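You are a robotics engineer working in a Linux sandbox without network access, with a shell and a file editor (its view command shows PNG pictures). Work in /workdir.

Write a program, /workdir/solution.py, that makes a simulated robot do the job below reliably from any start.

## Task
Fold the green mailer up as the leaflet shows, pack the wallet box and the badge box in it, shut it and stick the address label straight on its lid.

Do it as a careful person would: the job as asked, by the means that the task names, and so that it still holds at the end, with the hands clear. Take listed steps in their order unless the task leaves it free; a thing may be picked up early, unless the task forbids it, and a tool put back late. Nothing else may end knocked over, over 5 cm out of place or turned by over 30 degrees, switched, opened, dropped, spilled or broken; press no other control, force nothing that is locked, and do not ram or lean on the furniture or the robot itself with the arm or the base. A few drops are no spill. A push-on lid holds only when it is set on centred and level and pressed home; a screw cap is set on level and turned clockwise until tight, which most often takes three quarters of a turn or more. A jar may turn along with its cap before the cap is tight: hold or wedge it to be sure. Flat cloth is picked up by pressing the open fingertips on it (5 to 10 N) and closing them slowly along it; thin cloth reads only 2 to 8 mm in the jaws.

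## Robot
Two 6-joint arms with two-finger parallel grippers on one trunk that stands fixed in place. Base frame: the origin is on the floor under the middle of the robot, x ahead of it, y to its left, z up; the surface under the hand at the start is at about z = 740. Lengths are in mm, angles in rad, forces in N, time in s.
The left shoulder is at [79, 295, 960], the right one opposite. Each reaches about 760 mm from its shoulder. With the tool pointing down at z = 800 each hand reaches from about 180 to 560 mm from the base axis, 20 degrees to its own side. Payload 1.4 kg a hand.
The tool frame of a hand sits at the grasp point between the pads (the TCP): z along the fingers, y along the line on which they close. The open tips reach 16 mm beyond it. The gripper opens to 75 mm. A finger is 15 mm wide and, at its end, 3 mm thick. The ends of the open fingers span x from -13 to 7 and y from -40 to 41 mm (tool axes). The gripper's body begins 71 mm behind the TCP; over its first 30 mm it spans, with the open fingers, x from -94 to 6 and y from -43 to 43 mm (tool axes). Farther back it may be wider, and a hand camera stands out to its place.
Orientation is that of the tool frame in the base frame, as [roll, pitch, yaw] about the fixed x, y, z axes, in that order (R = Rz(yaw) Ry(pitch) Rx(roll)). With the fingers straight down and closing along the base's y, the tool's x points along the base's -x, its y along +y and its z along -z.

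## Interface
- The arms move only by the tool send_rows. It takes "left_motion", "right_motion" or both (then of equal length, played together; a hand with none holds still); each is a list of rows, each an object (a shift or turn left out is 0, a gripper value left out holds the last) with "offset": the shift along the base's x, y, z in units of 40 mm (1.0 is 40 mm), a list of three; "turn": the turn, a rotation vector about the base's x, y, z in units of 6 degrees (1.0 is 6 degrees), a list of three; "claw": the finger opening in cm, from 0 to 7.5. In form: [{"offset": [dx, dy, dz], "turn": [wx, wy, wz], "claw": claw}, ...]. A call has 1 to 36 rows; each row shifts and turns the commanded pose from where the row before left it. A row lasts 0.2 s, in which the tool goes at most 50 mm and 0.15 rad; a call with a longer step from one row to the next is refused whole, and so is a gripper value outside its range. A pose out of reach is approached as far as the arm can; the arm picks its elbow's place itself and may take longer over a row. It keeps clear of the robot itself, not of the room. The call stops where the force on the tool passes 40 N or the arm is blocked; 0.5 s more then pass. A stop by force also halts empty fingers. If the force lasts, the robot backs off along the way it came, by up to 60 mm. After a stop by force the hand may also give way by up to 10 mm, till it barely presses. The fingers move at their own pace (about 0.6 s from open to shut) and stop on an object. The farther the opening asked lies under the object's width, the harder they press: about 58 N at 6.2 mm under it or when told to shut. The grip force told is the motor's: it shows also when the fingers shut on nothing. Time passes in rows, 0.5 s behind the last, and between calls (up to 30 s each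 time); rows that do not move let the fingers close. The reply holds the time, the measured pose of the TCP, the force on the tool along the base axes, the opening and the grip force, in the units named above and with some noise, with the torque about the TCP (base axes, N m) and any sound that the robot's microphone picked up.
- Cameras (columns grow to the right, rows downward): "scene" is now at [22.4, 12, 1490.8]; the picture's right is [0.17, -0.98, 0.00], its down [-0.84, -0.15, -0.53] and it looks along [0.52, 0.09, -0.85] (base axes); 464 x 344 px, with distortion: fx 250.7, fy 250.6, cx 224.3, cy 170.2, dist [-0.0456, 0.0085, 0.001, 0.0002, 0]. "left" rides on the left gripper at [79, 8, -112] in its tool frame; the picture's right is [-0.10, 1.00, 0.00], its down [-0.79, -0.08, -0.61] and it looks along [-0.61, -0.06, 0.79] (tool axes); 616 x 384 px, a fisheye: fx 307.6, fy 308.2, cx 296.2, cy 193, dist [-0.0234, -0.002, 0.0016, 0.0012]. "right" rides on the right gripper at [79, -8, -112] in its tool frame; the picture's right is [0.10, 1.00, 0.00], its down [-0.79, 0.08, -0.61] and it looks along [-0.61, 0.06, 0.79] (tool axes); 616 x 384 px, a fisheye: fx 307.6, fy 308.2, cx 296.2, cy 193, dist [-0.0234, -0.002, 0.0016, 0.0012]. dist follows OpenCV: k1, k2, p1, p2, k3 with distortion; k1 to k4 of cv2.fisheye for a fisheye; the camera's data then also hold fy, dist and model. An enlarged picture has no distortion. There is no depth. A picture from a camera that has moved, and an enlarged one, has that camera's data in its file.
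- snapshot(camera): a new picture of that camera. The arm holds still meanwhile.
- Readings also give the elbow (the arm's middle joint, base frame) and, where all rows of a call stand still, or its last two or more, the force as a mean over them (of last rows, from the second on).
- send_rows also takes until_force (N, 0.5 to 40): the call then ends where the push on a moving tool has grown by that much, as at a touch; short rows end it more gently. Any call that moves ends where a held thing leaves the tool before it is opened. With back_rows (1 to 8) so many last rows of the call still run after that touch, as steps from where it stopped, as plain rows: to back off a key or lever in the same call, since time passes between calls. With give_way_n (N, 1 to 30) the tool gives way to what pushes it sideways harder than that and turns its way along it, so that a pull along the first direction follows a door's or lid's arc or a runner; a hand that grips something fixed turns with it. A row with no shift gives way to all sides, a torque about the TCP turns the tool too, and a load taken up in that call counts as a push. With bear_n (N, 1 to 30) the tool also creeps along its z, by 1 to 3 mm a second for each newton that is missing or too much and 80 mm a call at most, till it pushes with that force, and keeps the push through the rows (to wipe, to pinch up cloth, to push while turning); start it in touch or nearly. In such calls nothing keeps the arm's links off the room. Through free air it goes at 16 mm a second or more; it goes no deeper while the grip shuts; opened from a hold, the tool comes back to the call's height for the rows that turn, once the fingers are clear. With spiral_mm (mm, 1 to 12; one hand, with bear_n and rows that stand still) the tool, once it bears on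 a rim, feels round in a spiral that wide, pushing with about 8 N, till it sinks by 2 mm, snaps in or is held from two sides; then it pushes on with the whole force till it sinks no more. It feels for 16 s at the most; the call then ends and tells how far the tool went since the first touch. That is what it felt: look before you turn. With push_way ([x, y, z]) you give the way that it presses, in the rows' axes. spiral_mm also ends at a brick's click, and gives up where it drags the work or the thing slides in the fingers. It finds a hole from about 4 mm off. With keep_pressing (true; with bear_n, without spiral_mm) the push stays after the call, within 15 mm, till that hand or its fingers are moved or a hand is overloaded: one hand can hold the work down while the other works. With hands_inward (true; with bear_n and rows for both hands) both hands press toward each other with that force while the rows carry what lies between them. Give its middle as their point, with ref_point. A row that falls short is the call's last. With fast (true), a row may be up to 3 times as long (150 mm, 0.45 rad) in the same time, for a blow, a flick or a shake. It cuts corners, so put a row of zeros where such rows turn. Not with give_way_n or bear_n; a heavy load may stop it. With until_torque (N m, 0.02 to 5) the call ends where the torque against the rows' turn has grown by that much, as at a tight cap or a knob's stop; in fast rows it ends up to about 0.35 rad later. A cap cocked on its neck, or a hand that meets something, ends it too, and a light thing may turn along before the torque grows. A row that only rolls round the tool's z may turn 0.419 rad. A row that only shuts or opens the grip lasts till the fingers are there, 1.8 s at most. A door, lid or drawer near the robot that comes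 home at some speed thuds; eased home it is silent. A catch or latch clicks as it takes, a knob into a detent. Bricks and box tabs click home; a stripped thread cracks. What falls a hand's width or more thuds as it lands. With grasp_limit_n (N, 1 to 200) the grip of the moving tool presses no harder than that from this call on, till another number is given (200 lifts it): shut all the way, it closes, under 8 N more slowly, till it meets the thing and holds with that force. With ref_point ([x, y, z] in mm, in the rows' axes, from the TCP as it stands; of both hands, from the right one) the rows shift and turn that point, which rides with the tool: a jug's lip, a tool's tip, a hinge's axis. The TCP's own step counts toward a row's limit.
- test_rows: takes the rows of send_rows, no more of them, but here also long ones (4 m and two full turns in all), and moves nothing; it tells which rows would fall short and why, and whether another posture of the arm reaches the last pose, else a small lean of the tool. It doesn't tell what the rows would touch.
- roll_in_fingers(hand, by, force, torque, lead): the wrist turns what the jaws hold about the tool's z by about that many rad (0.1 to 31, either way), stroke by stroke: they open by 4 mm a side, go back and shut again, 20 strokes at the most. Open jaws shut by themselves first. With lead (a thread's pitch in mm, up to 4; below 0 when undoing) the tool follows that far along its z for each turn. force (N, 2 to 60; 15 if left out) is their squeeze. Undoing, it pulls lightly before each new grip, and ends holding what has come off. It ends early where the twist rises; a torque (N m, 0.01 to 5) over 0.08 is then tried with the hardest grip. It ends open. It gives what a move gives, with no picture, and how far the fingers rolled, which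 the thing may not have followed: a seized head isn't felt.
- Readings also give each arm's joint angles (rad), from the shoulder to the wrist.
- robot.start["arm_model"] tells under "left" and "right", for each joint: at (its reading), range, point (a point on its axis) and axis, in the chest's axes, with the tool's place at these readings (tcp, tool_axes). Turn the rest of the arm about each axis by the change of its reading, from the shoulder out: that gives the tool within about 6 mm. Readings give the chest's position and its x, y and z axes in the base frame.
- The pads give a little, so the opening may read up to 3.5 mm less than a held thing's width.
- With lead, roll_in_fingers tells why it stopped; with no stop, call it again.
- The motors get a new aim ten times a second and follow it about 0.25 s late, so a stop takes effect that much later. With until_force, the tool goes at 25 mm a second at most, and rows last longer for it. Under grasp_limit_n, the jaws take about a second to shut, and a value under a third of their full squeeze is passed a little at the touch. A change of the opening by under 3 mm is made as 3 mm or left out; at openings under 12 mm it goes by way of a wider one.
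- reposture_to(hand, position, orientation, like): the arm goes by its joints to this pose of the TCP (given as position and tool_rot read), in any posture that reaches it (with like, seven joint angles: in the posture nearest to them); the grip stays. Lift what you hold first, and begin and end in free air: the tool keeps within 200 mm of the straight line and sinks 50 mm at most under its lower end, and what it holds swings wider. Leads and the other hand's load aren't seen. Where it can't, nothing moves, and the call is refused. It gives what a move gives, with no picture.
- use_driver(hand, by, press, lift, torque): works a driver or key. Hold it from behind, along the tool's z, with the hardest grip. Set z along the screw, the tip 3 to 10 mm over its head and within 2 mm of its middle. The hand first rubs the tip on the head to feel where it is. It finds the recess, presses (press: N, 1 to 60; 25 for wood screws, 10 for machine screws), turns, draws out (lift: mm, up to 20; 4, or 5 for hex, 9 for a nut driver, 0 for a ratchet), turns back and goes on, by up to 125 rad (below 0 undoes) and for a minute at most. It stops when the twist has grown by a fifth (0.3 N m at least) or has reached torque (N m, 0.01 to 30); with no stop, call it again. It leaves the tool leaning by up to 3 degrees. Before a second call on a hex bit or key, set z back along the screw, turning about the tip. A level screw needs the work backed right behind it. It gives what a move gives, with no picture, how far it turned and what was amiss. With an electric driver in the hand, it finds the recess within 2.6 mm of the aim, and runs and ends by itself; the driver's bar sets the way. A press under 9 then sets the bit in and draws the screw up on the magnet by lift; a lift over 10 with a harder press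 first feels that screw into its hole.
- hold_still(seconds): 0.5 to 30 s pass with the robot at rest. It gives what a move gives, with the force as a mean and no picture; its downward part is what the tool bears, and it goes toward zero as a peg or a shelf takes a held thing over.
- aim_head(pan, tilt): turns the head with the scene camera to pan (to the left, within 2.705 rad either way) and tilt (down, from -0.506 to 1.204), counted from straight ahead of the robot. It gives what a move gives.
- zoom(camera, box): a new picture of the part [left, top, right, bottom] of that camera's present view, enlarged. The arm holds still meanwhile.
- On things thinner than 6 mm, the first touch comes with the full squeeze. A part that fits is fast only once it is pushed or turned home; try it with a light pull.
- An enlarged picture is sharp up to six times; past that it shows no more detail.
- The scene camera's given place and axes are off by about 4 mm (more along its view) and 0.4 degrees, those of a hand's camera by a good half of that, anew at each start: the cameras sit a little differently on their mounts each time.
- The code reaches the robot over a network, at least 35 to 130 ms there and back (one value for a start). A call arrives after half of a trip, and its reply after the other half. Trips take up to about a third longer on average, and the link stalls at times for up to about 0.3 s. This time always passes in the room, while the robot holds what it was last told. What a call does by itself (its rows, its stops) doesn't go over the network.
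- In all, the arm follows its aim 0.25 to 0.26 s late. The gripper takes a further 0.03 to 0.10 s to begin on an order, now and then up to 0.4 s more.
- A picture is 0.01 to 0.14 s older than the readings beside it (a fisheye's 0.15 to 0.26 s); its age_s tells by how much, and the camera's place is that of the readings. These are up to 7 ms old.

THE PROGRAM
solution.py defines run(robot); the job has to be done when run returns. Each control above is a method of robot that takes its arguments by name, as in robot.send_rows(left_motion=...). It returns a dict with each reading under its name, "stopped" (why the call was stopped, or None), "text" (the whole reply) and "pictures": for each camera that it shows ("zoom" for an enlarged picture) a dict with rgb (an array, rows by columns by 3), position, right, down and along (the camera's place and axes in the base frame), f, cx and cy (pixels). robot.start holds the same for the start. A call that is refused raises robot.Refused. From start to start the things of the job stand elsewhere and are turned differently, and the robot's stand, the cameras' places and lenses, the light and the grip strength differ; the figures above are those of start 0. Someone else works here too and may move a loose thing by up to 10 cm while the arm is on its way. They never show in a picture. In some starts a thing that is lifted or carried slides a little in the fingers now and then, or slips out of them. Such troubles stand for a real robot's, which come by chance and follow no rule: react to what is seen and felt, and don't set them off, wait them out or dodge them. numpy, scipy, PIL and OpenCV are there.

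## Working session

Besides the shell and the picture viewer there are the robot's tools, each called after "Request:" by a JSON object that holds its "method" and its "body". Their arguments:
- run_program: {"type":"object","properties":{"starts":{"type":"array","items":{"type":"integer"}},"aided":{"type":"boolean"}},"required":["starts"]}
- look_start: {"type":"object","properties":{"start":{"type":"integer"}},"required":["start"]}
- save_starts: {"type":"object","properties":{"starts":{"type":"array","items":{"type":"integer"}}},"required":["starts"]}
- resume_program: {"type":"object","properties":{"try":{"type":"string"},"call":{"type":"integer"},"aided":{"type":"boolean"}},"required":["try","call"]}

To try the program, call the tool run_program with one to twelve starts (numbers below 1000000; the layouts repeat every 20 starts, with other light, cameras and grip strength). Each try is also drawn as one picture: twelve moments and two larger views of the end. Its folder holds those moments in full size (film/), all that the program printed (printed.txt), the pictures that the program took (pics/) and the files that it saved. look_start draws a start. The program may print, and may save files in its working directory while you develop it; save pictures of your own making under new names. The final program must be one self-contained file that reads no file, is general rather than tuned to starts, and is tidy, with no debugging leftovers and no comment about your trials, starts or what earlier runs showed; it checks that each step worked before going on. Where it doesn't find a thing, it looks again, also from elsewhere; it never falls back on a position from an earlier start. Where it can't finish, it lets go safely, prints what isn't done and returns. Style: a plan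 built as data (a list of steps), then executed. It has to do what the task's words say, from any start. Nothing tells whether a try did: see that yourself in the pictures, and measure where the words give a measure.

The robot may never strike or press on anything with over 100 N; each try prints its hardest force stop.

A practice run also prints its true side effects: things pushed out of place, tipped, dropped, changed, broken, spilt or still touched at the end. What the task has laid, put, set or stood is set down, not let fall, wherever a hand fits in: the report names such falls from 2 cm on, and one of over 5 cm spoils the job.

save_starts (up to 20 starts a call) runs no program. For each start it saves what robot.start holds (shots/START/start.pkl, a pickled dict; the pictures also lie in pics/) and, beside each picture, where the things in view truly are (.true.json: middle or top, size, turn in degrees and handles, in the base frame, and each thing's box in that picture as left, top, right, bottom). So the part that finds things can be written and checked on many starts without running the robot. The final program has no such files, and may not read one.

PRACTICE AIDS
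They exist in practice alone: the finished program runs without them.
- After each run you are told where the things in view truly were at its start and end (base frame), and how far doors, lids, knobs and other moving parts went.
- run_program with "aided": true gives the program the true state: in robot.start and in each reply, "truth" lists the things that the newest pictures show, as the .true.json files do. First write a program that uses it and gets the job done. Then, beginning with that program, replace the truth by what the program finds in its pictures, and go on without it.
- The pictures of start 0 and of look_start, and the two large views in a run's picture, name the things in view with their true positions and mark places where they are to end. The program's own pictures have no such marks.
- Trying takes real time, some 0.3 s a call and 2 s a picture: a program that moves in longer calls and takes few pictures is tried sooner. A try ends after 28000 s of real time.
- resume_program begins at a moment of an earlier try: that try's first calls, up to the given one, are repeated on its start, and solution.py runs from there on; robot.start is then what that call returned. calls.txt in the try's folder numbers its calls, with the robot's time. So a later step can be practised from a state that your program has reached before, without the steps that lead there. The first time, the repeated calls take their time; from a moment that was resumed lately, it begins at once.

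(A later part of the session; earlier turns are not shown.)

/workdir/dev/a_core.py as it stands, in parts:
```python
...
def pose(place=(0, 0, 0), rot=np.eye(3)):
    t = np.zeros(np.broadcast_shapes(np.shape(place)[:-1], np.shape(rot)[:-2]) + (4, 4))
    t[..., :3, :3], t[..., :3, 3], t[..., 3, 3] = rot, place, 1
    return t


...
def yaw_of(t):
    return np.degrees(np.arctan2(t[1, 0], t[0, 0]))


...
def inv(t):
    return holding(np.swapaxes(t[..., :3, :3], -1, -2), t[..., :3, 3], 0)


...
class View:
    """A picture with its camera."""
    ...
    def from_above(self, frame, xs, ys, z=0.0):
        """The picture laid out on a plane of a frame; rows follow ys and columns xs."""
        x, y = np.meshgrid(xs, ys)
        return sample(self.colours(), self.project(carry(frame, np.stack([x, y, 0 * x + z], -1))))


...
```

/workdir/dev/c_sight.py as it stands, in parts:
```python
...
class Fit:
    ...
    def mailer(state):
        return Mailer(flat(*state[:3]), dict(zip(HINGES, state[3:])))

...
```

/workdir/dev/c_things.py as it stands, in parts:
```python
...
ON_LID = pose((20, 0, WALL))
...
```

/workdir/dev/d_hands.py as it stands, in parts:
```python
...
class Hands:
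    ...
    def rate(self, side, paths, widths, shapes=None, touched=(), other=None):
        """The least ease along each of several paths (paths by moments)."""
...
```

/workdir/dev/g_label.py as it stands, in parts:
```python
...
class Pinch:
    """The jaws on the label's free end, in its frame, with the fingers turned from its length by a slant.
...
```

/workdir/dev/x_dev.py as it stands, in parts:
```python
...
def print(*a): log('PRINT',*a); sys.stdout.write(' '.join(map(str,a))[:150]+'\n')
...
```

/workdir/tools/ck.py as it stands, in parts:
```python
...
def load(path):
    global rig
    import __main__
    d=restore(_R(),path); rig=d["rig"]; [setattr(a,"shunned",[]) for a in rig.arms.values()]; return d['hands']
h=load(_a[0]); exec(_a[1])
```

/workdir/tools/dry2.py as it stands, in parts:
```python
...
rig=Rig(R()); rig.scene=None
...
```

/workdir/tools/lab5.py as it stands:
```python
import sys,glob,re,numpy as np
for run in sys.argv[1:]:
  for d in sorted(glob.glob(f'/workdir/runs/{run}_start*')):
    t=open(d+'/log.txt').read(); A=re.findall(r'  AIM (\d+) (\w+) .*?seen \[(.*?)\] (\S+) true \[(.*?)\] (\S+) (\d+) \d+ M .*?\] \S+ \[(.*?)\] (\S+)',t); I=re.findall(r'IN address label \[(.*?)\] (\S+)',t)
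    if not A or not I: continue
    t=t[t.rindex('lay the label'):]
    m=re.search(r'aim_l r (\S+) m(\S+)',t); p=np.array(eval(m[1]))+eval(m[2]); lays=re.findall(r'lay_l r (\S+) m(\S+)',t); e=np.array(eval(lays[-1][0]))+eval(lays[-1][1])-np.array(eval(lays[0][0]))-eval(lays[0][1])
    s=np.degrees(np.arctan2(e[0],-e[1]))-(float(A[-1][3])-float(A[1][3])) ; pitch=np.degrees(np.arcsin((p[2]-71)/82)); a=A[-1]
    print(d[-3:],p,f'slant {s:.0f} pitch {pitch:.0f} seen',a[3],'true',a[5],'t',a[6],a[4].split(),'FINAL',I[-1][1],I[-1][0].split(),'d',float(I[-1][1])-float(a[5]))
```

```bash
cd /workdir; sed -n 1,330p dev/a_core.py
```

```text
import copy
import re
from functools import partial
from itertools import product
from typing import NamedTuple

import numpy as np
import cv2
from scipy.sparse.csgraph import dijkstra
from scipy.spatial.distance import cdist
from scipy.spatial.transform import Rotation

SIDES = ("left", "right")
TABLE = 740.0
UP = np.array([0.0, 0.0, 1.0])
TIP = np.array([1.5, 0.0, 16.0])


class Trouble(Exception):
    """A step could not be done or did not work."""


# ---------------------------------------------------------------- poses

def unit(v):
    v = np.asarray(v, float)
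    return v / np.linalg.norm(v, axis=-1, keepdims=True)


def spin(axis, angle):
    """Rotation matrices about a unit axis (rad)."""
    x, y, z = axis
    k, angle = np.array([[0, -z, y], [z, 0, -x], [-y, x, 0]]), np.asarray(angle)[..., None, None]
    return np.eye(3) + np.sin(angle) * k + (1 - np.cos(angle)) * (k @ k)


def turn(axis, degrees):
    return spin(unit(axis), np.radians(degrees))


def from_vector(v):
    size = np.linalg.norm(v)
    return spin(np.asarray(v) / size, size) if size > 1e-12 else np.eye(3)


def to_vector(rot):
    return cv2.Rodrigues(np.ascontiguousarray(rot))[0].ravel() if np.trace(rot) < 2.9 else \
        np.array([rot[2, 1] - rot[1, 2], rot[0, 2] - rot[2, 0], rot[1, 0] - rot[0, 1]]) \
        * (0.5 + (3 - np.trace(rot)) / 12)


def pose(place=(0, 0, 0), rot=np.eye(3)):
    t = np.zeros(np.broadcast_shapes(np.shape(place)[:-1], np.shape(rot)[:-2]) + (4, 4))
    t[..., :3, :3], t[..., :3, 3], t[..., 3, 3] = rot, place, 1
    return t


def holding(rot, own, place):
    """The poses with these rotations that put a point of their own at a place."""
    return pose(place - (rot @ np.asarray(own, float)[..., None])[..., 0], rot)


def about(point, axis, degrees):
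    """The motion that turns about a line."""
    return holding(turn(axis, degrees), point, point)


def flat(x, y, yaw, z=TABLE):
    return pose(np.stack(np.broadcast_arrays(x, y, z), -1), turn(UP, yaw))


def yaw_of(t):
    return np.degrees(np.arctan2(t[1, 0], t[0, 0]))


def wrap(degrees, period=360.0):
    return (degrees + period / 2) % period - period / 2


def inv(t):
    return holding(np.swapaxes(t[..., :3, :3], -1, -2), t[..., :3, 3], 0)


def carry(t, points):
    points = np.asarray(points, float)
    shift = t[..., :3, 3] if points.ndim == 1 or t.ndim == 2 else t[..., None, :3, 3]
    return points @ np.swapaxes(t[..., :3, :3], -1, -2) + shift


def gap(a, b):
    """Shift and turn that take pose a to pose b."""
    return np.r_[b[:3, 3] - a[:3, 3], to_vector(b[:3, :3] @ a[:3, :3].T)]


def nudged(t, d):
    return pose(t[:3, 3] + d[:3], from_vector(d[3:]) @ t[:3, :3])


def pointing(along=-UP, face=(-1, 0, 0)):
    """Tool rotations from the way the fingers point and the way the camera side faces."""
    z = unit(along)
    x = unit(face - (face * z).sum(-1, keepdims=True) * z)
    return np.stack(np.broadcast_arrays(x, np.cross(z, x), z), -1)


def hand(tip, along=-UP, face=(-1, 0, 0)):
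    return holding(pointing(along, face), TIP, tip)


def raised(t, height):
    return pose((0, 0, height)) @ t


# ---------------------------------------------------------------- one arm

class Arm:
    """Kinematics of one arm, with what is known of its joint errors and friction."""

    JOINTS = [0, 1, 3, 4, 5, 6]
    LINKS, CRANK, WRIST = (20.0, 264.0, 252.14, 74.1), np.radians(13.77), np.array([-44.0, 0.0, -166.3])
    STIFFNESS = np.array([80, 80, 80, 10, 10, 10]) * 1000.0
    PLAY = np.radians([0.23, 0.13, 0.14, 0.15, 0.16, 0.27])
    DROOP = np.radians([0, 0, 0, 0.28, 0.12, 0.08])
    # The errors: joint offsets (6), the foot's shift and turn (6), the camera mount's (6), the amount of play.
    USUAL = np.r_[np.zeros(18), 1.0]
    SPREAD = np.r_[np.radians([0.8, 0.8, 0.8, 2.5, 1.5, 3]), 4, 4, 2.5, np.radians([0.45, 0.45, 0.01]),
                   [1.0] * 3, np.radians([0.15] * 3), 0.35]

    def __init__(self, start, side):
        model, chest = start["arm_model"][side], np.array(start["chest position"])
        self.side = side
        self.sign = 1 if side == "left" else -1
        self.zero = np.array(model["at"])[self.JOINTS]
        self.limits = np.array(model["range"])[self.JOINTS]
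        self.points = np.array(model["point"])[self.JOINTS] + chest
        self.axes = np.array([unit(a) for a in np.array(model["axis"])[self.JOINTS]])
        self.home = pose(model["tcp"] + chest, Rotation.from_matrix(np.transpose(model["tool_axes"])).as_matrix())
        joints = self.chain(np.zeros(6))[1]
        self.shoulder = np.r_[joints[0, :2], joints[1, 2]]
        self.errors = self.USUAL.copy()
        self.lag = np.radians([[0.35, 0.85, 0.75, 0.8, 0.65, 0.4]] * 2)
        self.way = np.zeros(6)
        self.command, self.adrift, self.trail, self.shunned = None, False, [], []
        self.read(start)
        self.restart()
        self.mount = inv(self.reading) @ View(start["pictures"][side]).pose

    def read(self, reply):
        rot = Rotation.from_euler("xyz", reply[self.side + "_tool_rot"]).as_matrix()
        self.reading = pose(reply[self.side + "_position"], rot)
        self.q = self.solve(self.reading)[0]
        self.command = self.reading if self.command is None else self.command
        self.wound = self.solve(self.command)[0] - self.q
        self.slack = np.tanh(self.wound / (0.6 * self.lag.mean(0)))
        self.width = reply[self.side + "_width"]
        self.posture = list(reply[self.side + "_joint angles"])
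        self.felt = np.array(reply[self.side + "_contact_force"])

    def chain(self, q):
        """The tool's pose, and a point and the direction of each joint's axis."""
        rot, shift = np.eye(3), np.zeros(3)
        points, axes = np.empty((6, 3)), np.empty((6, 3))
        for i in range(6):
            points[i], axes[i] = rot @ self.points[i] + shift, rot @ self.axes[i]
            rot = rot @ spin(self.axes[i], q[i] - self.zero[i])
            shift = points[i] - rot @ self.points[i]
        return pose(shift, rot) @ self.home, points, axes

    def solve(self, target):
        """Joint angles for tool poses, and how far (rad) they stay from their ends."""
        x, z = target[..., :3, 0], target[..., :3, 2]
        wrist = carry(target, self.WRIST) - self.shoulder
        heading = np.arctan2(wrist[..., 1], wrist[..., 0])
        out = np.stack([np.cos(heading), np.sin(heading), 0 * heading], -1)
        pitch = np.arctan2((z * out).sum(-1), z[..., 2]) % (2 * np.pi)
        swing = np.arccos(np.clip(self.sign * (z * np.cross(out, UP)).sum(-1), -1, 1))
        under = np.cos(pitch)[..., None] * out - np.sin(pitch)[..., None] * UP
        roll = np.arctan2(self.sign * (x * np.cross(under, z)).sum(-1), (x * under).sum(-1))
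        offset, upper, fore, last = self.LINKS
        r = np.hypot(wrist[..., 0], wrist[..., 1]) - offset - last * np.sin(pitch)
        h = wrist[..., 2] - last * np.cos(pitch)
        bend = np.arccos(np.clip((r * r + h * h - upper**2 - fore**2) / (2 * upper * fore), -1, 1))
        lean = np.arctan2(r, h) - np.arctan2(fore * np.sin(bend), upper + fore * np.cos(bend))
        q = np.stack([-self.sign * heading, lean, bend + self.CRANK, pitch - lean - bend - self.CRANK, swing, roll], -1)
        return q, np.minimum(np.minimum(q - self.limits[:, 0], self.limits[:, 1] - q).min(-1), 1.21 - np.abs(bend - 1.51))

    def forward(self, q):
        """Tool poses for joint angles, and the places of shoulder, elbow, knuckle, wrist and wrist motor."""
        out = np.stack([np.cos(q[..., 0]), -self.sign * np.sin(q[..., 0]), 0 * q[..., 0]], -1)

        def link(pitch):
            return np.sin(pitch)[..., None] * out + np.cos(pitch)[..., None] * UP

        pitch, swing, roll = q[..., 1:4].sum(-1), q[..., 4:5], self.sign * q[..., 5:6]
        under = link(pitch + np.pi / 2)
        steps = [out, link(q[..., 1]), link(q[..., 1] + q[..., 2] - self.CRANK), link(pitch), under]
        joints = self.shoulder + np.cumsum(np.stack(steps, -2) * np.r_[self.LINKS, -55][:, None], -2)
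        z = np.sin(swing) * link(pitch) + self.sign * np.cos(swing) * np.cross(out, UP)
        rot = pointing(z, np.cos(roll) * under + np.sin(roll) * np.cross(under, z))
        return holding(rot, self.WRIST, joints[..., 3, :]), joints

    def weight(self, q):
        """Rough gravity torque on each joint (N m)."""
        tool, points, axes = self.chain(q)
        masses = np.array([1.3, 1.0, 0.45, 0.4, 0.7])[:, None]
        middles = np.vstack([(points[1:4] + points[2:5]) / 2, points[5], carry(tool, (-35, 0, -95))])
        levers = [((middles[max(j - 1, 0):] - points[j]) * masses[max(j - 1, 0):]).sum(0) for j in range(6)]
        return (axes * np.cross(levers, (0, 0, -0.00981))).sum(1)

    def true_joints(self, q, slack, errors):
        return q + errors[:6] + self.DROOP * np.tanh(self.weight(q) / 0.1) - errors[18] * self.PLAY * slack

    def foot(self, errors):
        """The motion from where the arm is said to be mounted to where it is."""
        return nudged(pose(self.points[0]), errors[6:12]) @ pose(-self.points[0])

    def true_tool(self, q, slack, errors):
        return self.foot(errors) @ self.chain(self.true_joints(q, slack, errors))[0]

    def tool(self):
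        """Where the tool truly is."""
        return self.true_tool(self.q, self.slack, self.errors)

    def tip(self):
        return carry(self.tool(), TIP)

    def lens(self, errors=None):
        """The camera's pose in the tool frame."""
        return nudged(self.mount, (self.errors if errors is None else errors)[12:18])

    def miss(self):
        """From where the fingertips are to where they are wanted."""
        return carry(self.aim, TIP) - self.tip()

    def push(self):
        """The force that the fingertips exert, from how far the joints are wound up."""
        wound = self.wound - np.clip(self.wound, -self.lag[0], self.lag[1]) * 0.9
        tool, points, axes = self.chain(self.q)
        levers = np.cross(axes, carry(tool, TIP) - points)
        return np.linalg.lstsq(levers / self.STIFFNESS[:, None], wound, rcond=None)[0]

    def order(self, target, force):
        """The command that takes the tool to a true pose, allowing for friction, play and a wanted push."""
        q = self.solve(inv(self.foot(self.errors)) @ target)[0]
        self.way = np.clip(self.way + (q - self.aim_q) / np.radians(0.15), -1, 1)
        self.aim, self.aim_q, self.wanted = target, q, force
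        wind = self.way * np.where(self.way > 0, self.lag[1], self.lag[0]) + self.load
        tool, points, axes = self.chain(q)
        wind += np.cross(axes, carry(tool, TIP) - points) @ force / self.STIFFNESS
        motors = 2 * q - self.true_joints(q, np.tanh(wind / (0.6 * self.lag.mean(0))), self.errors) + wind
        return self.chain(np.clip(motors, self.limits[:, 0] + 0.02, self.limits[:, 1] - 0.02))[0]

    def row(self, command, claw):
        """The row that leads toward a command."""
        step = gap(self.command, command)
        step /= max(1, np.linalg.norm(step[:3]) / 49, np.linalg.norm(step[3:]) / 0.148)
        self.command = nudged(self.command, step)
        self.trail.append(self.command)
        row = {"offset": (step[:3] / 40).tolist(), "turn": (np.degrees(step[3:]) / 6).tolist()}
        return row if claw is None else row | {"claw": claw / 10}

    def fall_short(self, row, lack):
        """A call has ended in a row, short of its end by so many mm and degrees."""
        back = gap(self.trail[row], self.trail[row - 1])
        sizes = np.array([np.linalg.norm(back[:3]), np.degrees(np.linalg.norm(back[3:]))])
        self.command = nudged(self.trail[row], back * min(1, sizes @ lack / (sizes @ sizes + 1e-9)))
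        self.adrift = True

    def learn_friction(self):
        """After a move through free air: note how far each joint trails."""
        trail = self.wound - self.load
        for j in np.flatnonzero(np.abs(self.way) == 1):
            k = int(self.way[j] > 0)
            self.lag[k, j] += 0.3 * (np.clip(trail[j] * self.way[j], 0, 0.03) - self.lag[k, j])

    def restart(self):
        """Plan on from where the tool is."""
        self.aim_q = self.true_joints(self.q, self.slack, self.errors)
        self.aim = self.tool()
        self.load, self.wanted, self.claw = np.zeros(6), np.zeros(3), self.width


# ---------------------------------------------------------------- pictures

class View:
    """A picture with its camera."""

    def __init__(self, picture):
        self.rgb = np.asarray(picture["rgb"])
        axes = np.column_stack([picture["right"], picture["down"], picture["along"]])
        self.pose = pose(picture["position"], Rotation.from_matrix(axes).as_matrix())
        self.focal = np.array([picture["f"], picture.get("fy", picture["f"])], float)
        self.centre = np.array([picture["cx"], picture["cy"]], float)
        self.model, self.dist = picture.get("model"), picture.get("dist")
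        self.hidden = np.zeros(self.rgb.shape[:2], np.uint8)

    def project(self, points, camera=None):
        q = carry(inv(self.pose if camera is None else camera), points)
        d = self.dist
        if self.model == "fisheye":
            r = np.hypot(q[..., 0], q[..., 1]) + 1e-9
            t = np.minimum(np.arctan2(r, q[..., 2]), 1.6)
            xy = q[..., :2] * (t * (1 + d[0] * t**2 + d[1] * t**4 + d[2] * t**6 + d[3] * t**8) / r)[..., None]
        else:
            xy = q[..., :2] / np.maximum(q[..., 2:], 1.0)
            if self.model == "radial":
                x, y = xy[..., 0], xy[..., 1]
                r2 = x * x + y * y
                k = 1 + d[0] * r2 + d[1] * r2**2 + d[4] * r2**3
                xy = np.stack([x * k + 2 * d[2] * x * y + d[3] * (r2 + 2 * x * x),
                               y * k + d[2] * (r2 + 2 * y * y) + 2 * d[3] * x * y], -1)
        return xy * self.focal + self.centre

    def colours(self, blur=0.7):
        """The picture as floats, with what the hands hide blanked out."""
        image = cv2.GaussianBlur(self.rgb.astype(np.float32), (0, 0), blur)
        image[self.hidden > 0] = np.nan
        return image

    def from_above(self, frame, xs, ys, z=0.0):
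        """The picture laid out on a plane of a frame; rows follow ys and columns xs."""
        x, y = np.meshgrid(xs, ys)
        return sample(self.colours(), self.project(carry(frame, np.stack([x, y, 0 * x + z], -1))))


def sample(image, at):
    at = np.clip(at, -9, 9999).astype(np.float32)
    return cv2.remap(image, at[..., 0], at[..., 1], cv2.INTER_LINEAR,
                     borderMode=cv2.BORDER_CONSTANT, borderValue=(np.nan,) * 4)
```

```bash
cd /workdir; sed -n 330,498p dev/a_core.py; cat dev/c_model.py
```

```text
def greenness(image):
    return (image[..., 1] - image[..., 0]) / (image.sum(-1) + 30)


# ---------------------------------------------------------------- both arms

class Mark(NamedTuple):
    """A tool pose to go to, with the opening and the push wanted there and the least rows to take."""
    tool: np.ndarray
    claw: float = None
    force: tuple = (0, 0, 0)
    rows: int = 1
    gradual: bool = False


class Rig:
    """Moves the arms along true poses and takes pictures."""

    def __init__(self, robot):
        self.robot = robot
        self.arms = {side: Arm(robot.start, side) for side in SIDES}
        self.heard = ""
        self.head_error, self.pan = np.eye(4), None

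    def note(self, reply):
        for arm in self.arms.values():
            if arm.side + "_position" in reply:
                arm.read(reply)
        self.heard += "".join(line for line in reply["text"].lower().splitlines() if "click" in line)
        return reply

    def orders_for(self, paths, step):
        """For each row of some paths: each arm's command and opening with what it aims at, and the mark headed for."""
        orders, heading_for = {side: [] for side in paths}, []
        for index, marks in enumerate(zip(*paths.values())):
            legs = [(self.arms[side], mark) for side, mark in zip(paths, marks)]
            shifts = [gap(arm.aim @ pose(TIP), mark.tool @ pose(TIP)) for arm, mark in legs]
            count = max(max(np.linalg.norm(d[:3]) / step, np.linalg.norm(d[3:]) / min(0.11, step / 150), mark.rows)
                        for d, (_, mark) in zip(shifts, legs))
            shares = np.linspace(0, 1, int(np.ceil(count)) + 1)[1:]
            heading_for += [index] * len(shares)
            for d, (arm, mark) in zip(shifts, legs):
                tip, force, claw = arm.aim @ pose(TIP), arm.wanted, arm.claw
                for share in shares:
                    command = arm.order(nudged(tip, d * share) @ pose(-TIP), force + (mark.force - force) * share)
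                    if mark.claw is not None:
                        arm.claw = claw + (mark.claw - claw) * (share if mark.gradual else 1)
                    orders[arm.side].append((command, None if mark.claw is None else arm.claw,
                                             arm.aim, arm.aim_q, arm.wanted))
        return orders, heading_for

    def move(self, paths, step=30.0, slips=0, **options):
        """Take each named hand through its marks, at most step mm a row; the hands reach their marks together.

        A call ends where something slides out of the jaws; so many slips are part of the move, which then goes on.
        It also goes on after rows that fall short by little."""
        paths = {side: [mark if isinstance(mark, Mark) else Mark(mark) for mark in path]
                 for side, path in paths.items()}
        for side, path in paths.items():
            if self.arms[side].solve(np.array([mark.tool for mark in path]))[1].min() < -0.25:
                raise Trouble(f"the {side} hand can't reach that far")
        (orders, heading_for), sent = self.orders_for(paths, step), 0
        while sent < len(heading_for):
            motions = {}
            for arm in (self.arms[side] for side in paths):
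                arm.trail = [arm.command]
                motions[arm.side + "_motion"] = [arm.row(*order[:2]) for order in orders[arm.side][sent:sent + 36]]
            reply = self.note(self.robot.send_rows(**motions, **options))
            if reply["stopped"]:
                holds = {side: Mark(arm.aim, force=arm.wanted, rows=4) for side, arm in self.arms.items()}
                for arm in self.arms.values():
                    arm.command, arm.adrift = arm.reading, True
                    arm.read(reply)
                    arm.restart()
                slip = re.search(r"row (\d+).*left the tool", reply["stopped"])
                if not (slip and slips):
                    self.give_up(paths, reply["stopped"])
                rest = {side: path[heading_for[sent + int(slip[1]) - 1]:] for side, path in paths.items()}
                waiting = {side: [hold] * len(next(iter(rest.values()))) for side, hold in holds.items()}
                return self.move(waiting | rest, step, slips - 1, **options)
            short = re.search(r"(left|right) hand out of reach.*?row (\d+).*short by ([\d.]+) mm and ([\d.]+) rad",
                              reply["text"])
            sent += int(short[2]) if short else 36
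            if short:
                lack = np.array([float(short[3]), np.degrees(float(short[4]))])
                for side in paths:
                    self.arms[side].fall_short(int(short[2]), lack * (side == short[1]))
                    self.arms[side].read(reply)
                if lack @ (1, 2) > 22 + 2 * np.linalg.norm(self.arms[short[1]].wanted):
                    for arm in (self.arms[side] for side in paths):
                        arm.aim, arm.aim_q, arm.wanted = orders[arm.side][sent - 1][2:]
                    self.give_up(paths, "cut short, with the " + short[0])

    def give_up(self, sides, why):
        """End a move that can't go on, and mark the postures so that another try takes others."""
        for side in sides:
            self.arms[side].shunned.append(self.arms[side].q)
        raise Trouble("a move was " + why)

    def follow(self, paths, step=9.0, every_way=False, most=4, **options):
        """Push through marks against a load, up to most N harder or softer than they say as a hand trails or leads."""
        more = {side: np.zeros(3) for side in paths}
        for marks in zip(*paths.values()):
            ways = [np.asarray(mark.force) / (np.linalg.norm(mark.force) + 1e-9) for mark in marks]
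            heeded = [np.eye(3) if every_way else np.outer(way, way) for way in ways]
            for _ in range(most):
                self.move({side: [mark._replace(force=mark.force + heed @ more[side])]
                           for side, mark, heed in zip(paths, marks, heeded)}, step, **options)
                trails = [heed @ self.arms[side].miss() for side, heed in zip(paths, heeded)]
                for side, heed, trail in zip(paths, heeded, trails):
                    more[side] = heed @ more[side] + 0.13 * trail
                    more[side] /= max(1, np.linalg.norm(more[side]) / most)
                if max(np.linalg.norm(trail) if every_way else trail @ way for trail, way in zip(trails, ways)) < 4:
                    break

    def anchor(self, side):
        """In free air: a stop leaves the commanded pose unknown, so name one."""
        arm = self.arms[side]
        try:
            reply = self.robot.reposture_to(
                hand=side, position=arm.reading[:3, 3].tolist(), like=arm.posture,
                orientation=Rotation.from_matrix(arm.reading[:3, :3]).as_euler("xyz").tolist())
        except self.robot.Refused:
            return
        arm.command, arm.adrift = arm.reading, False
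        self.note(reply)
        arm.restart()

    def wait(self, seconds):
        self.note(self.robot.hold_still(seconds=seconds))

    def settle(self, side, within=1.2, tries=3):
        """In free air: bring the fingertips closer to their aim."""
        arm = self.arms[side]
        for _ in range(tries):
            if np.linalg.norm(arm.miss()) < within:
                break
            short = arm.aim_q - arm.true_joints(arm.q, arm.slack, arm.errors)
            turn_back = (np.abs(short) > np.radians(0.12)) & (short * arm.way <= 0)
            arm.way[turn_back] = np.sign(short[turn_back]) * 0.8
            arm.load = np.where(turn_back, 0, arm.load + short * (short * arm.way > 0))
            self.move({side: [arm.aim]})

    def aim_head(self, pan):
        if pan != self.pan:
            self.note(self.robot.aim_head(pan=pan, tilt=1.05))
            self.pan = pan

    def look(self, camera):
        view = View(self.note(self.robot.snapshot(camera=camera))["pictures"][camera])
        view.camera, view.told = camera, view.pose
        if camera == "scene":
            view.pose, self.scene = view.pose @ self.head_error, view
        else:
            view.pose = self.arms[camera].tool() @ self.arms[camera].lens()
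        return view

    def zoom(self, view, points, margin=6):
        """An enlarged picture of the part of a view that holds the points."""
        at, size = view.project(points), np.array(view.rgb.shape[1::-1], float)
        low, high = at.min(0) - margin, at.max(0) + margin
        half = size * np.clip(((high - low) / size).max(), 1 / 6, 1) / 2
        middle = np.clip((low + high) / 2, half, size - half)
        reply = self.robot.zoom(camera=view.camera, box=np.r_[middle - half, middle + half].tolist())
        close = View(reply["pictures"]["zoom"])
        close.pose = view.pose @ inv(view.told) @ close.pose
        return close


# ---------------------------------------------------------------- the mailer in space

def mailer_panels():
    """Each panel's parent, outline on the flat blank, and a point on and the way across its crease."""
    def box(x0, x1, y0, y1):
        return [(x0, y0), (x1, y0), (x1, y1), (x0, y1)]

    panels = {
        "base": (None, box(-83.1, 83.1, -51.5, 51.5), (0, 0), (0, 1)),
        "front wall": ("base", box(-80, 80, -110.3, -51.5), (0, -51.5), (0, -1)),
        "back wall": ("base", box(-80, 80, 51.5, 111), (0, 51.5), (0, 1)),
        "lid": ("back wall", box(-72, 72, 111, 210.5), (0, 111), (0, 1)),
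        "flap": ("lid", [(-67.5, 210.5), (67.5, 210.5), (67.5, 248), (61, 258), (50, 262), (-50, 262), (-61, 258),
                         (-67.5, 248)], (0, 210.5), (0, 1))}
    ear = [(79.8, 54.5), (127.3, 55.5), (127.3, 92.7), (102.5, 107), (79.8, 108.4)]
    right_half = {
        "front ear": ("front wall", [(x, -y) for x, y in ear[::-1]], (79.8, -80)),
        "back ear": ("back wall", ear, (79.8, 80)),
        "outer wall": ("base", box(83.1, 142.3, -52.7, 52.7), (83.1, 0)),
        "wall top": ("outer wall", box(142.3, 149.1, -50, 50), (142.3, 0)),
        "inner wall": ("wall top", [(149.1, -48.5), (206, -45.7), (206, 45.7), (149.1, 48.5)], (149.1, 0)),
        "wing": ("lid", [(71.5, 113), (86, 116), (100, 126), (121.7, 155), (121.7, 185.3), (71.5, 203)], (71.5, 160))}
    for side, way in (("left", -1), ("right", 1)):
        for name, (parent, outline, (x, y)) in right_half.items():
            panels[f"{side} {name}"] = (parent if parent in panels else f"{side} {parent}",
                                        [(way * a, b) for a, b in outline[::way]], (way * x, y), (way, 0))
    return {name: (parent, np.array(outline, float), np.array([*at, CARD / 2]), np.array([*out, 0.0]))
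            for name, (parent, outline, at, out) in panels.items()}


PANELS = mailer_panels()
WAY = {"left": -1, "right": 1}


class Solid:
    """A convex outline with a thickness: from low to high along the z of its frame."""

    def __init__(self, name, frame, outline, low, high):
        self.name, self.frame, self.outline, self.low, self.high = name, frame, np.array(outline, float), low, high
        edges = np.roll(self.outline, -1, 0) - self.outline
        normals = np.c_[unit(edges[:, ::-1] * (1, -1)), np.zeros(len(edges))]
        planes = np.vstack([normals, UP]) @ frame[:3, :3].T
        offsets = np.r_[(normals[:, :2] * self.outline).sum(1), (low + high) / 2] + planes @ frame[:3, 3]
        self.planes, self.offsets = planes.astype(np.float32), offsets.astype(np.float32)[:, None]

    def corners(self):
        return carry(self.frame, [(x, y, z) for z in (self.low, self.high) for x, y in self.outline])

    def distance(self, points):
        """How far points lie outside it (roughly, near its corners)."""
        d = self.planes @ np.reshape(points, (-1, 3)).T - self.offsets
        aside, over = d[:-1].max(0), np.abs(d[-1]) - (self.high - self.low) / 2
        outside = np.sqrt(np.maximum(aside, 0) ** 2 + np.maximum(over, 0) ** 2)
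        return (outside + np.minimum(np.maximum(aside, over), 0)).reshape(np.shape(points)[:-1])


def block(name, frame, size, low=0.0):
    x, y = size[0] / 2, size[1] / 2
    return Solid(name, frame, [(-x, -y), (x, -y), (x, y), (-x, y)], low, size[2])


class Mailer:
    """Where the mailer lies and how far (degrees) each crease is folded."""

    def __init__(self, place, angles=None):
        self.place, self.angles = place, {name: 0.0 for name in PANELS} | (angles or {})
        self.frames = {None: place}
        for name, (parent, _, at, out) in PANELS.items():
            self.frames[name] = self.frames[parent] @ about(at, np.cross(out, UP), self.angles[name])

    def folded(self, angles):
        return Mailer(self.place, self.angles | angles)

    def moved(self, place):
        return Mailer(place, self.angles)

    def at(self, panel, x, y, z=CARD / 2):
        """Where a point of the flat blank is now."""
        return carry(self.frames[panel], (x, y, z))

    def way(self, direction, panel="base"):
        return np.asarray(direction, float) @ self.frames[panel][:3, :3].T

    def solids(self):
        return [Solid(name, self.frames[name], outline, 0, CARD) for name, (_, outline, _, _) in PANELS.items()]


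# ---------------------------------------------------------------- keeping clear

def hand_balls():
    """Balls (x, y, z, radius) in the tool frame that fill one shut finger, and those that fill the rest of a hand."""
    finger = []
    for z in (15, 8, 0, -9, -20, -32, -45):
        radius = np.interp(z, (-45, -5, 16), (11, 3, 1.25))
        low, high = np.interp(z, (-45, -20, 16), (-70, -38, -4)) + 1.4 * radius, 7 - radius
        finger += [(x, radius, z, radius) for x in np.linspace(low, high, int((high - low) / 14) + 2)]
    body = [(x, y, -72, 17) for x in (-9, -44, -78) for y in (-28, 0, 28)]
    body += [(-44, 0, -105, 31), (-44, 0, -135, 31), (-44, 0, -166, 36), (8, 0, -122, 10), (32, 0, -122, 10),
             (56, 0, -122, 10), (84, 0, -121, 22)]
    return np.array(finger), np.array(body, float)


FINGER, BODY = hand_balls()
FINGERS = 2 * len(FINGER)
ARM_RADII = np.array([35, 40, 36, 36, 38, 48, 42, 42])
RADII = np.r_[FINGER[:, 3], FINGER[:, 3], BODY[:, 3], ARM_RADII]
# The gap wanted around each ball: small near the fingertips, which are meant to touch things.
WANTED = np.r_[np.tile(0.2 * np.linalg.norm(FINGER[:, :3] - TIP, axis=1), 2).clip(0, 10),
               [12] * len(BODY), [15] * len(ARM_RADII)]
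# Toward the other arm the robot wants more room around each wrist motor.
SHY = RADII + 22 * (np.arange(len(RADII)) == FINGERS + len(BODY))
TOP = block("table", pose(), (4000, 4000, TABLE))
ROBOT = [block("robot", pose((0, 0, 0)), (312, 860, 905))] + \
        [block("robot", pose((60, y, 0)), (90, 90, 1000), low=880) for y in (-300, 300)]
COARSE = np.r_[0:FINGERS:3, FINGERS:len(RADII)]
AMPLE = 1.5


def balls(arm, tools, width):
    """The middles of the balls that fill an arm, for tool poses and an opening."""
    own = np.vstack([(FINGER[:, :3] + (0, width / 2, 0)) * (1, way, 1) for way in (1, -1)] + [BODY[:, :3]])
    root, elbow, knuckle, _, motor = np.moveaxis(arm.forward(arm.solve(tools)[0])[1], -2, 0)
    links = [motor] + [knuckle + (elbow - knuckle) * t for t in np.linspace(0, 1, 5)]
    links += [elbow + (root - elbow) * t for t in (0.3, 0.6)]
    return np.concatenate([carry(tools, own), np.stack(links, -2)], -2)


def filling(arm, tools, width=0.0):
    """Balls (x, y, z, radius) that fill an arm in all of some poses."""
    points = balls(arm, tools, width)[..., COARSE, :].reshape(-1, 3)
    return np.c_[points, np.resize(SHY[COARSE], len(points))]


def ease(arm, tools, width, solids, touched=(), tips=False, other=None):
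    """How easily an arm takes tool poses: 1 where joints and gaps have the room wanted, below 0 where they lack it.

    The fingers may meet the solids named in touched, and with tips their ends may meet anything.
    other is the other arm's filling."""
    shape, tools = tools.shape[:-2], tools.reshape(-1, 4, 4)
    q, room = arm.solve(tools)
    score = np.min([np.minimum(room / 0.2, AMPLE)] + [0.2 + np.abs(q - bad).max(1) / 0.4 for bad in arm.shunned], 0)
    left = np.flatnonzero(score > -0.5)
    points = np.swapaxes(balls(arm, tools[left], width), 0, 1).astype(np.float32)
    wanted = WANTED if tips else np.maximum(WANTED, 10)
    for solid in [TOP, *ROBOT, *solids]:
        counted = wanted > 1.5
        counted[:FINGERS] &= solid.name not in touched
        counted[-2:] &= solid.name != "robot"
        gaps = solid.distance(points[counted]) - RADII[counted, None]
        found = ((gaps - 8) / 24 if solid.name == "robot" else gaps / wanted[counted, None]).min(0)
        score[left] = np.minimum(score[left], found)
        if tips and (found < -0.5).any():
            left, points = left[found > -0.5], points[:, found > -0.5]
    for ball in COARSE if other is not None and len(left) else ():
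        low, high = points[ball].min(0), points[ball].max(0)
        near = other[np.linalg.norm(other[:, :3] - other[:, :3].clip(low, high), axis=1) < other[:, 3] + SHY[ball] + 32]
        if len(near):
            apart = (cdist(near[:, :3], points[ball]) - near[:, 3:]).min(0)
            score[left] = np.minimum(score[left], (apart - SHY[ball] - 8) / 16)
    return score.reshape(shape)


def strongest(arm, tool):
    """The hardest downward push at a pose: the arm is aimed beyond it, neither too far nor into the robot."""
    q = arm.solve(tool)[0]
    _, points, axes = arm.chain(q)
    levers = np.cross(axes, carry(tool, TIP) - points)
    wind = -levers[:, 2] / arm.STIFFNESS
    forces = np.linspace(0, min(112 / np.linalg.norm(wind @ levers), 0.38 / np.linalg.norm(wind @ axes)), 12)
    aims = arm.forward(q + forces[:, None] * wind)[0]
    return forces[(ROBOT[0].distance(balls(arm, aims, 0)) - RADII)[:, :-2].min(1) > 8].max(initial=2)


def all_rotations(steepest=80):
    """Tool rotations, evenly spread, that lean from straight down by at most so many degrees."""
    rots = []
    for lean in range(0, steepest + 1, 10):
        for heading in np.linspace(0, 360, max(1, round(30 * np.sin(np.radians(lean)))), endpoint=False):
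            rots += list(turn(UP, heading) @ turn((0, 1, 0), lean) @ turn(UP, np.arange(0, 360, 20) - heading)
                         @ pointing())
    return np.array(rots)


def thread(scores, rots, step=25):
    """The best chain of rotations, one for each row of scores, with no turn over step degrees between two rows."""
    usable = np.flatnonzero(scores.max(0) > min(0, scores.max(1).min() - 0.1))
    scores, flat_rots = scores[:, usable], rots[usable].reshape(-1, 9).astype(np.float32)
    turns = np.degrees(np.arccos(np.clip((flat_rots @ flat_rots.T - 1) / 2, -1, 1)))
    turns = np.where(turns > step, 1e4, turns * 0.004)
    costs, trail = np.exp(-3 * scores.clip(-2)), []
    total = costs[0]
    for cost in costs[1:]:
        options = total[:, None] + turns
        trail.append(options.argmin(0))
        total = options.min(0) + cost
    chain = [total.argmin()]
    for back in trail[::-1]:
        chain.insert(0, back[chain[0]])
    return usable[chain], scores[np.arange(len(chain)), chain].min()
```

```bash
cd /workdir; cat tools/ck.py; cat > /tmp/c1.py <<'EOF'
print('label',h.label[:3,3],yaw_of(h.label),'mailer',h.mailer.place[:2,3],yaw_of(h.mailer.place))
picks,lays=(20,30,40,50,60),(20,28,36)
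for slant in range(-90,91,15):
  for face in (1,-1):
    p=Pinch(slant,face)
    paths,widths=zip(*map(p.picking,picks))
    s=h.rate('right',h.label@np.array(paths),np.max(widths,0),touched=('feeder','label'))
    l=h.rate('right',h.mailer.place@ON_LID@np.array(list(map(p.laying,lays))),0,touched=('lid','flap','front wall'))
    print(slant,face,'slope toward feeder' if p.grip[1,0]<-0.1 else 'away' if p.grip[1,0]>0.1 else '-',s.round(1),l.round(1))
EOF
python3 tools/ck.py 116_start705/576 "$(cat /tmp/c1.py)"; python3 tools/lab5.py 110 111 112 113 | head -60
```

```text
# offline look at a checkpoint: python3 tools/ck.py RUN_startK/NNN 'code'
import sys
_a=sys.argv[1:]; sys.argv=[0,'']
exec(open('/workdir/tools/dry2.py').read())
class _R:
    start=st; calls=0; Refused=Exception
def load(path):
    global rig
    import __main__
    d=restore(_R(),path); rig=d["rig"]; [setattr(a,"shunned",[]) for a in rig.arms.values()]; return d['hands']
h=load(_a[0]); exec(_a[1])
label [ 329.8 -349.2  815. ] -79.45633840657307 mailer [399.3 103.3] -83.67222513111517
-90 1 slope toward feeder [-0.2 -0.1  0.1  0.3  0.7] [-4.7 -4.2 -3.7]
-90 -1 away [ -1.   -2.4  -3.6  -4.7 -16.7] [-4.8 -4.4 -3.9]
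-75 1 slope toward feeder [-1.6 -1.4 -1.1 -0.5  0.2] [-4.4 -3.8 -3.3]
-75 -1 away [ -3.6  -5.  -16.8 -15.8  -4.3] [-4.6 -4.1 -3.6]
-60 1 slope toward feeder [-2.6 -2.1 -1.4 -0.8  0.1] [-3.8 -3.1 -2.6]
-60 -1 away [-13.7 -14.6  -4.8  -3.3  -2. ] [-4.1 -3.5 -3. ]
-45 1 slope toward feeder [-0.5 -2.2 -1.5 -0.8  0.5] [-2.7 -2.  -1.6]
-45 -1 away [-13.3 -11.5  -1.7  -0.9  -0. ] [-3.  -2.2 -2.9]
-30 1 slope toward feeder [-5.1 -1.7 -1.2 -0.4  0.5] [-1.5 -1.5 -1.5]
-30 -1 away [-13.1 -13.2  -1.9  -1.    0.1] [-4.1 -4.7 -5.1]
-15 1 slope toward feeder [-13.3 -12.8  -1.9  -1.    0.1] [-0.5 -0.1  0.5]
-15 -1 away [-5.8 -1.7 -1.2 -0.5  0.5] [-3.5 -3.7 -3.8]
0 1 - [-13.6  -9.1  -1.7  -0.9   0. ] [-0.8 -0.6 -0. ]
0 -1 - [-0.5 -2.  -1.3 -0.2  1.1] [-0.5 -1.1 -1.4]
15 1 away [-13.8  -5.2  -3.7  -2.5  -1.5] [-0.5 -0.6 -0. ]
15 -1 slope toward feeder [-2.8 -2.2 -1.5 -0.6  0.8] [-0.4 -0.2  0.4]
30 1 away [ -4.7 -16.5 -15.7  -5.1  -3.7] [-0.6 -0.6  0.4]
30 -1 slope toward feeder [-2.3 -2.2 -1.5 -0.7  0.5] [-0.2  0.5  1.2]
45 1 away [ -1.4  -2.8  -4.   -5.  -16.8] [-0.4 -0.3  0.9]
45 -1 slope toward feeder [-0.9 -0.7 -1.1 -0.4  0.5] [0.5 1.1 1.5]
60 1 away [ 0.2 -0.9 -1.9 -2.8 -3.9] [-0.1  0.5  1.5]
60 -1 slope toward feeder [ 0.  -0.1  0.1  0.1  0.7] [0.6 1.1 1.5]
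75 1 away [-0.4  0.1 -0.7 -1.5 -2.4] [ 0.5  0.3 -0. ]
75 -1 slope toward feeder [-1.  -0.   0.7  1.   1.3] [0.5 1.1 1.5]
90 1 away [-1.1 -0.4  0.2 -0.4 -1.1] [-1.  -1.6 -1.9]
90 -1 slope toward feeder [-1.9 -0.8 -0.   0.7  1.3] [0.5 1.1 1.5]
500 [ 24 -29 109] slant 60 pitch 28 seen -0.6 true -1.0 t 23 ['9.9', '-1.4', '74.'] FINAL -2.0 ['11.8', '-6.3', '60.'] d -1.0
501 [ 24 -29 109] slant 58 pitch 28 seen 0.0 true 0.0 t 22 ['5.6', '-2.4', '72.'] FINAL -2.0 ['7.6', '-2.8', '60.'] d -2.0
511 [  8 -28 110] slant -18 pitch 28 seen -0.6 true -4.0 t 7 ['10.9', '-2.4', '70.'] FINAL -5.0 ['9.8', '-4.5', '60.'] d -1.0
513 [ 26 -28 109] slant 73 pitch 28 seen -0.3 true -1.0 t 8 ['9.7', '-2.7', '69.'] FINAL -2.0 ['10.6', '-3.1', '60.'] d -1.0
514 [ 19 -28 110] slant 30 pitch 28 seen -0.3 true 2.0 t 17 ['9.9', '-1.4', '75.'] FINAL -1.0 ['11.4', '-3.9', '60.'] d -3.0
516 [ 26 -29 110] slant 74 pitch 28 seen 0.3 true 1.0 t 7 ['11.9', '-1.5', '68.'] FINAL 0.0 ['11.2', '0.6', '60.'] d -1.0
518 [ 25 -29 110] slant 76 pitch 28 seen 0.6 true 0.0 t 10 ['10.9', '-1.3', '70.'] FINAL -1.0 ['11.1', '0.8', '60.'] d -1.0
602 [ 20 -29 109] slant -3 pitch 28 seen 2.5 true -4.0 t 10 ['20.2', '0.5', '71.'] FINAL -4.0 ['20.1', '-1.2', '61.'] d 0.0
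605 [ 34 -29 110] slant 71 pitch 28 seen 2.5 true 1.0 t 4 ['17.', '0.7', '71.'] FINAL 0.0 ['18.1', '0.8', '60.'] d -1.0
606 [ 17 -29  99] slant -19 pitch 20 seen 1.6 true 1.0 t 13 ['21.3', '-1.8', '73.'] FINAL 0.0 ['22.3', '-3.5', '60.'] d -1.0
607 [ 32 -28 110] slant 59 pitch 28 seen -0.3 true 0.0 t 23 ['18.', '-2.7', '73.'] FINAL -3.0 ['18.5', '-3.3', '60.'] d -3.0
608 [ 32 -28 109] slant 60 pitch 28 seen 0.3 true 0.0 t 23 ['18.4', '-0.5', '71.'] FINAL -3.0 ['18.9', '-1.8', '60.'] d -3.0
611 [ 13 -28 109] slant -35 pitch 28 seen -0.3 true 3.0 t 13 ['23.9', '-4.4', '71.'] FINAL 7.0 ['20.7', '-6.2', '60.'] d 4.0
700 [ 33 -28 109] slant 60 pitch 28 seen 0.3 true 1.0 t 23 ['19.2', '-1.4', '74.'] FINAL -2.0 ['21.9', '-5.', '60.'] d -3.0
701 [ 30 -29 119] slant 47 pitch 36 seen 0.0 true 0.0 t 23 ['20.4', '0.5', '73.'] FINAL -5.0 ['20.2', '-0.5', '61.'] d -5.0
702 [ 24 -28 109] slant 16 pitch 28 seen 0.0 true 1.0 t 6 ['20.2', '-6.', '67.'] FINAL 2.0 ['19.1', '-7.1', '60.'] d 1.0
704 [ 29 -29 110] slant 45 pitch 28 seen 0.0 true 0.0 t 15 ['18.9', '1.5', '72.'] FINAL -2.0 ['19.6', '0.4', '60.'] d -2.0
709 [ 30 -28 119] slant 44 pitch 36 seen 1.0 true 1.0 t 21 ['16.5', '-4.1', '73.'] FINAL -5.0 ['20.5', '-6.9', '61.'] d -6.0
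710 [ 27 -29 119] slant 33 pitch 36 seen 0.3 true -1.0 t 16 ['20.2', '-1.6', '72.'] FINAL -6.0 ['22.6', '-3.3', '61.'] d -5.0
711 [ 30 -29 109] slant 44 pitch 28 seen 0.0 true 0.0 t 19 ['20.1', '-0.1', '72.'] FINAL -3.0 ['19.5', '-3.1', '60.'] d -3.0
712 [ 27 -28 109] slant 29 pitch 28 seen 1.0 true 1.0 t 13 ['16.8', '-3.5', '70.'] FINAL -4.0 ['18.7', '-4.', '60.'] d -5.0
```

```bash
cd /workdir; cat > /tmp/c2.py <<'EOF'
import json
ims=[]
for n in ('662','681','683'):
    j=json.load(open(f'/workdir/runs/116_start705/pics/{n}_zoom.json')); j=j.get('camera',j)
    j['rgb']=cv2.imread(f'/workdir/runs/116_start705/pics/{n}_zoom.png')[:,:,::-1]
    j.setdefault('f',j.get('fx')); v=View(j); v.pose=v.pose@inv(v.pose)@ (h.rig.scene.pose@inv(h.rig.scene.told)@v.pose)
    xs=np.arange(-90,90,0.3); ys=np.arange(70,-70,-0.3)
    im=np.nan_to_num(v.from_above(h.label,xs,ys)).clip(0,255)*1.3
    im=im.clip(0,255).astype(np.uint8).copy()
    for x in range(-80,81,10): cv2.line(im,(int((x+90)/.3),0),(int((x+90)/.3),8 if x else 25),(255,0,0),1)
    for y in range(-60,61,10): cv2.line(im,(0,int((70-y)/.3)),(8 if y else 25,int((70-y)/.3)),(255,0,0),1)
    ims.append(im)
cv2.imwrite('/tmp/m.png',np.hstack(ims)[:,:,::-1])
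EOF
cat runs/116_start705/pics/662_zoom.json; python3 tools/ck.py 116_start705/576 "$(cat /tmp/c2.py)"
```

```text
{"position": [20.9, -0.1, 1488.2], "right": [-0.0017, -1.0, 0.0], "down": [-0.8683, 0.0015, -0.4961], "along": [0.4961, -0.0009, -0.8683], "f": 1187.6, "cx": -322.6, "cy": 77.2, "age_s": 0.042}
```

View /tmp/m.png

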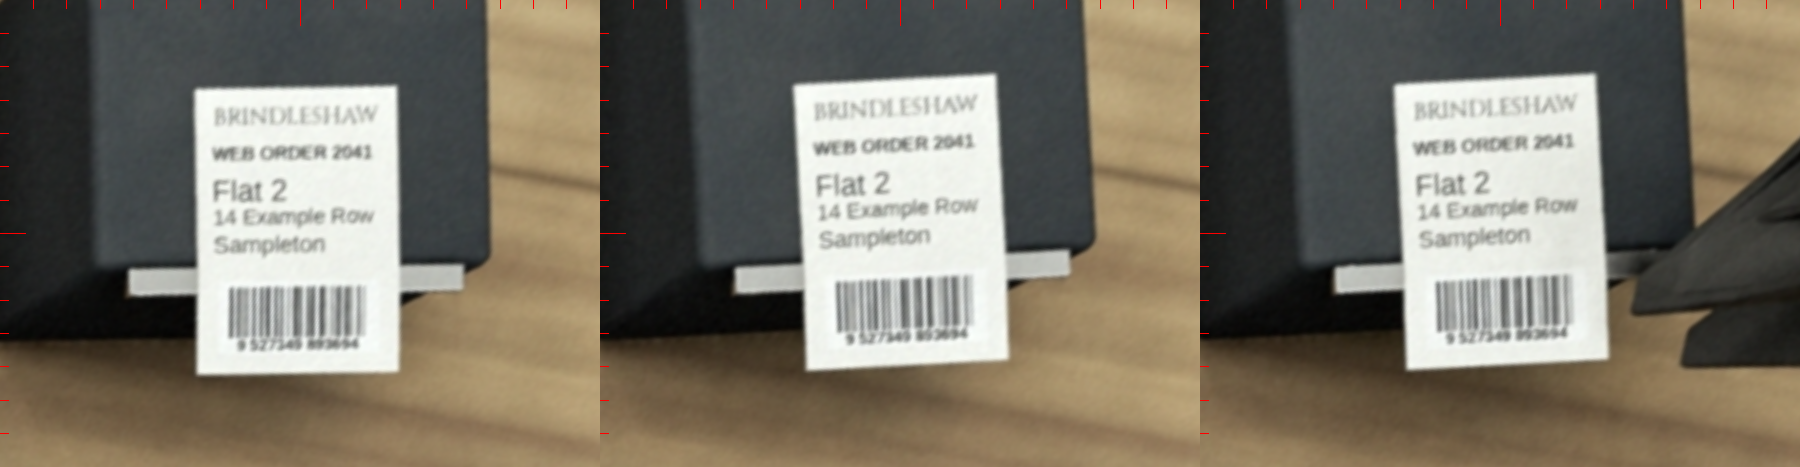

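```bash
cd /workdir; for d in runs/11[0-3]_start*; do if grep -q "lay the label" $d/log.txt; then echo "$d: $(awk '/== .*lay the label/{printf " | "} /settl r/&&!a{w=$5} /take_ r/{printf "%s %s ; ",$5,$7} /PRINT Trying to lay/{printf "FAIL "}' $d/log.txt) $(sed -n '/lay the label/,/take_/p' $d/log.txt | grep -E 'settl|trave' | grep -oE 'w[0-9]+' | tr '\n' ' ' | cut -c1-30)"; fi; done
```

```text
runs/110_start403:  | m3,1,-3 w1 ; m-1,-4,-6 w0 ;  w26 
runs/110_start404:  | FAIL  | FAIL  | FAIL  | FAIL  
runs/110_start407:  | m-1,0,-1 w0 ; m1,1,4 w0 ;  
runs/110_start408:  | m0,-2,-4 w1 ; m-1,1,2 w0 ; FAIL  w9 
runs/110_start409:  | m4,1,-8 w0 ; m4,2,1 w0 ;  w26 w26 
runs/110_start412:  | m1,-2,-7 w0 ; m0,1,7 w0 ; FAIL  | FAIL  w26 
runs/110_start415:  | m3,0,-7 w1 ; m-1,1,1 w0 ;  
runs/110_start417:  | m4,-1,-3 w2 ; m5,-2,4 w0 ;  w26 
runs/110_start419:  | m8,7,-6 w0 ; m-1,0,0 w0 ;  
runs/111_start500:  | m-1,-1,-3 w1 ; m-1,-1,-1 w0 ;  
runs/111_start501:  | m5,-1,-13 w0 ; m1,-1,-2 w0 ;  w36 
runs/111_start504:  | m-3,-4,-7 w1 ; m-1,1,0 w0 ; FAIL  
runs/111_start510:  | m0,-2,-4 w1 ; m0,1,2 w0 ; FAIL  
runs/111_start511:  | m-1,-1,-4 w0 ; m2,0,4 w0 ;  
runs/111_start513:  | m-7,8,-10 w1 ; m1,1,1 w0 ;  
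runs/111_start514:  | m8,0,-4 w0 ; m1,-1,2 w0 ;  w26 w26 
runs/111_start516:  | m3,10,1 w14 ; m-1,0,2 w0 ;  
runs/111_start518:  | m7,10,6 w15 ; m1,0,2 w0 ;  w28 
runs/112_start602:  | m-1,-6,-10 w0 ; m-4,0,-3 w0 ;  w36 w36 
runs/112_start605:  | m-11,8,-1 w4 ; m3,-1,1 w0 ;  
runs/112_start606:  | m0,-5,-5 w1 ; m1,-1,3 w0 ;  w28 
runs/112_start607:  | m1,1,-3 w0 ; m0,-2,2 w0 ;  
runs/112_start608:  | m1,4,9 w11 ; m1,2,12 w0 ;  w26 w26 
runs/112_start611:  | m-1,-1,-6 w0 ; m-1,-1,7 w0 ;  w26 
runs/113_start700:  | m1,2,-2 w1 ; m1,1,1 w0 ;  
runs/113_start701:  | m-2,0,-2 w0 ; m0,1,3 w0 ;  w26 w26 
runs/113_start702:  | m0,-2,-14 w0 ; m-1,-1,-2 w0 ;  w51 w51 
runs/113_start704:  | m-4,-4,-7 w2 ; m0,2,1 w0 ;  w51 w51 
runs/113_start709:  | m2,-5,-15 w0 ; m-1,-3,1 w0 ;  w36 w36 
runs/113_start710:  | m-3,-1,-4 w0 ; m1,0,-2 w0 ;  w26 w26 
runs/113_start711:  | m1,1,-4 w1 ; m-2,0,3 w0 ;  
runs/113_start712:  | m3,-1,-9 w0 ; m1,5,12 w0 ;  w26 w26 
```

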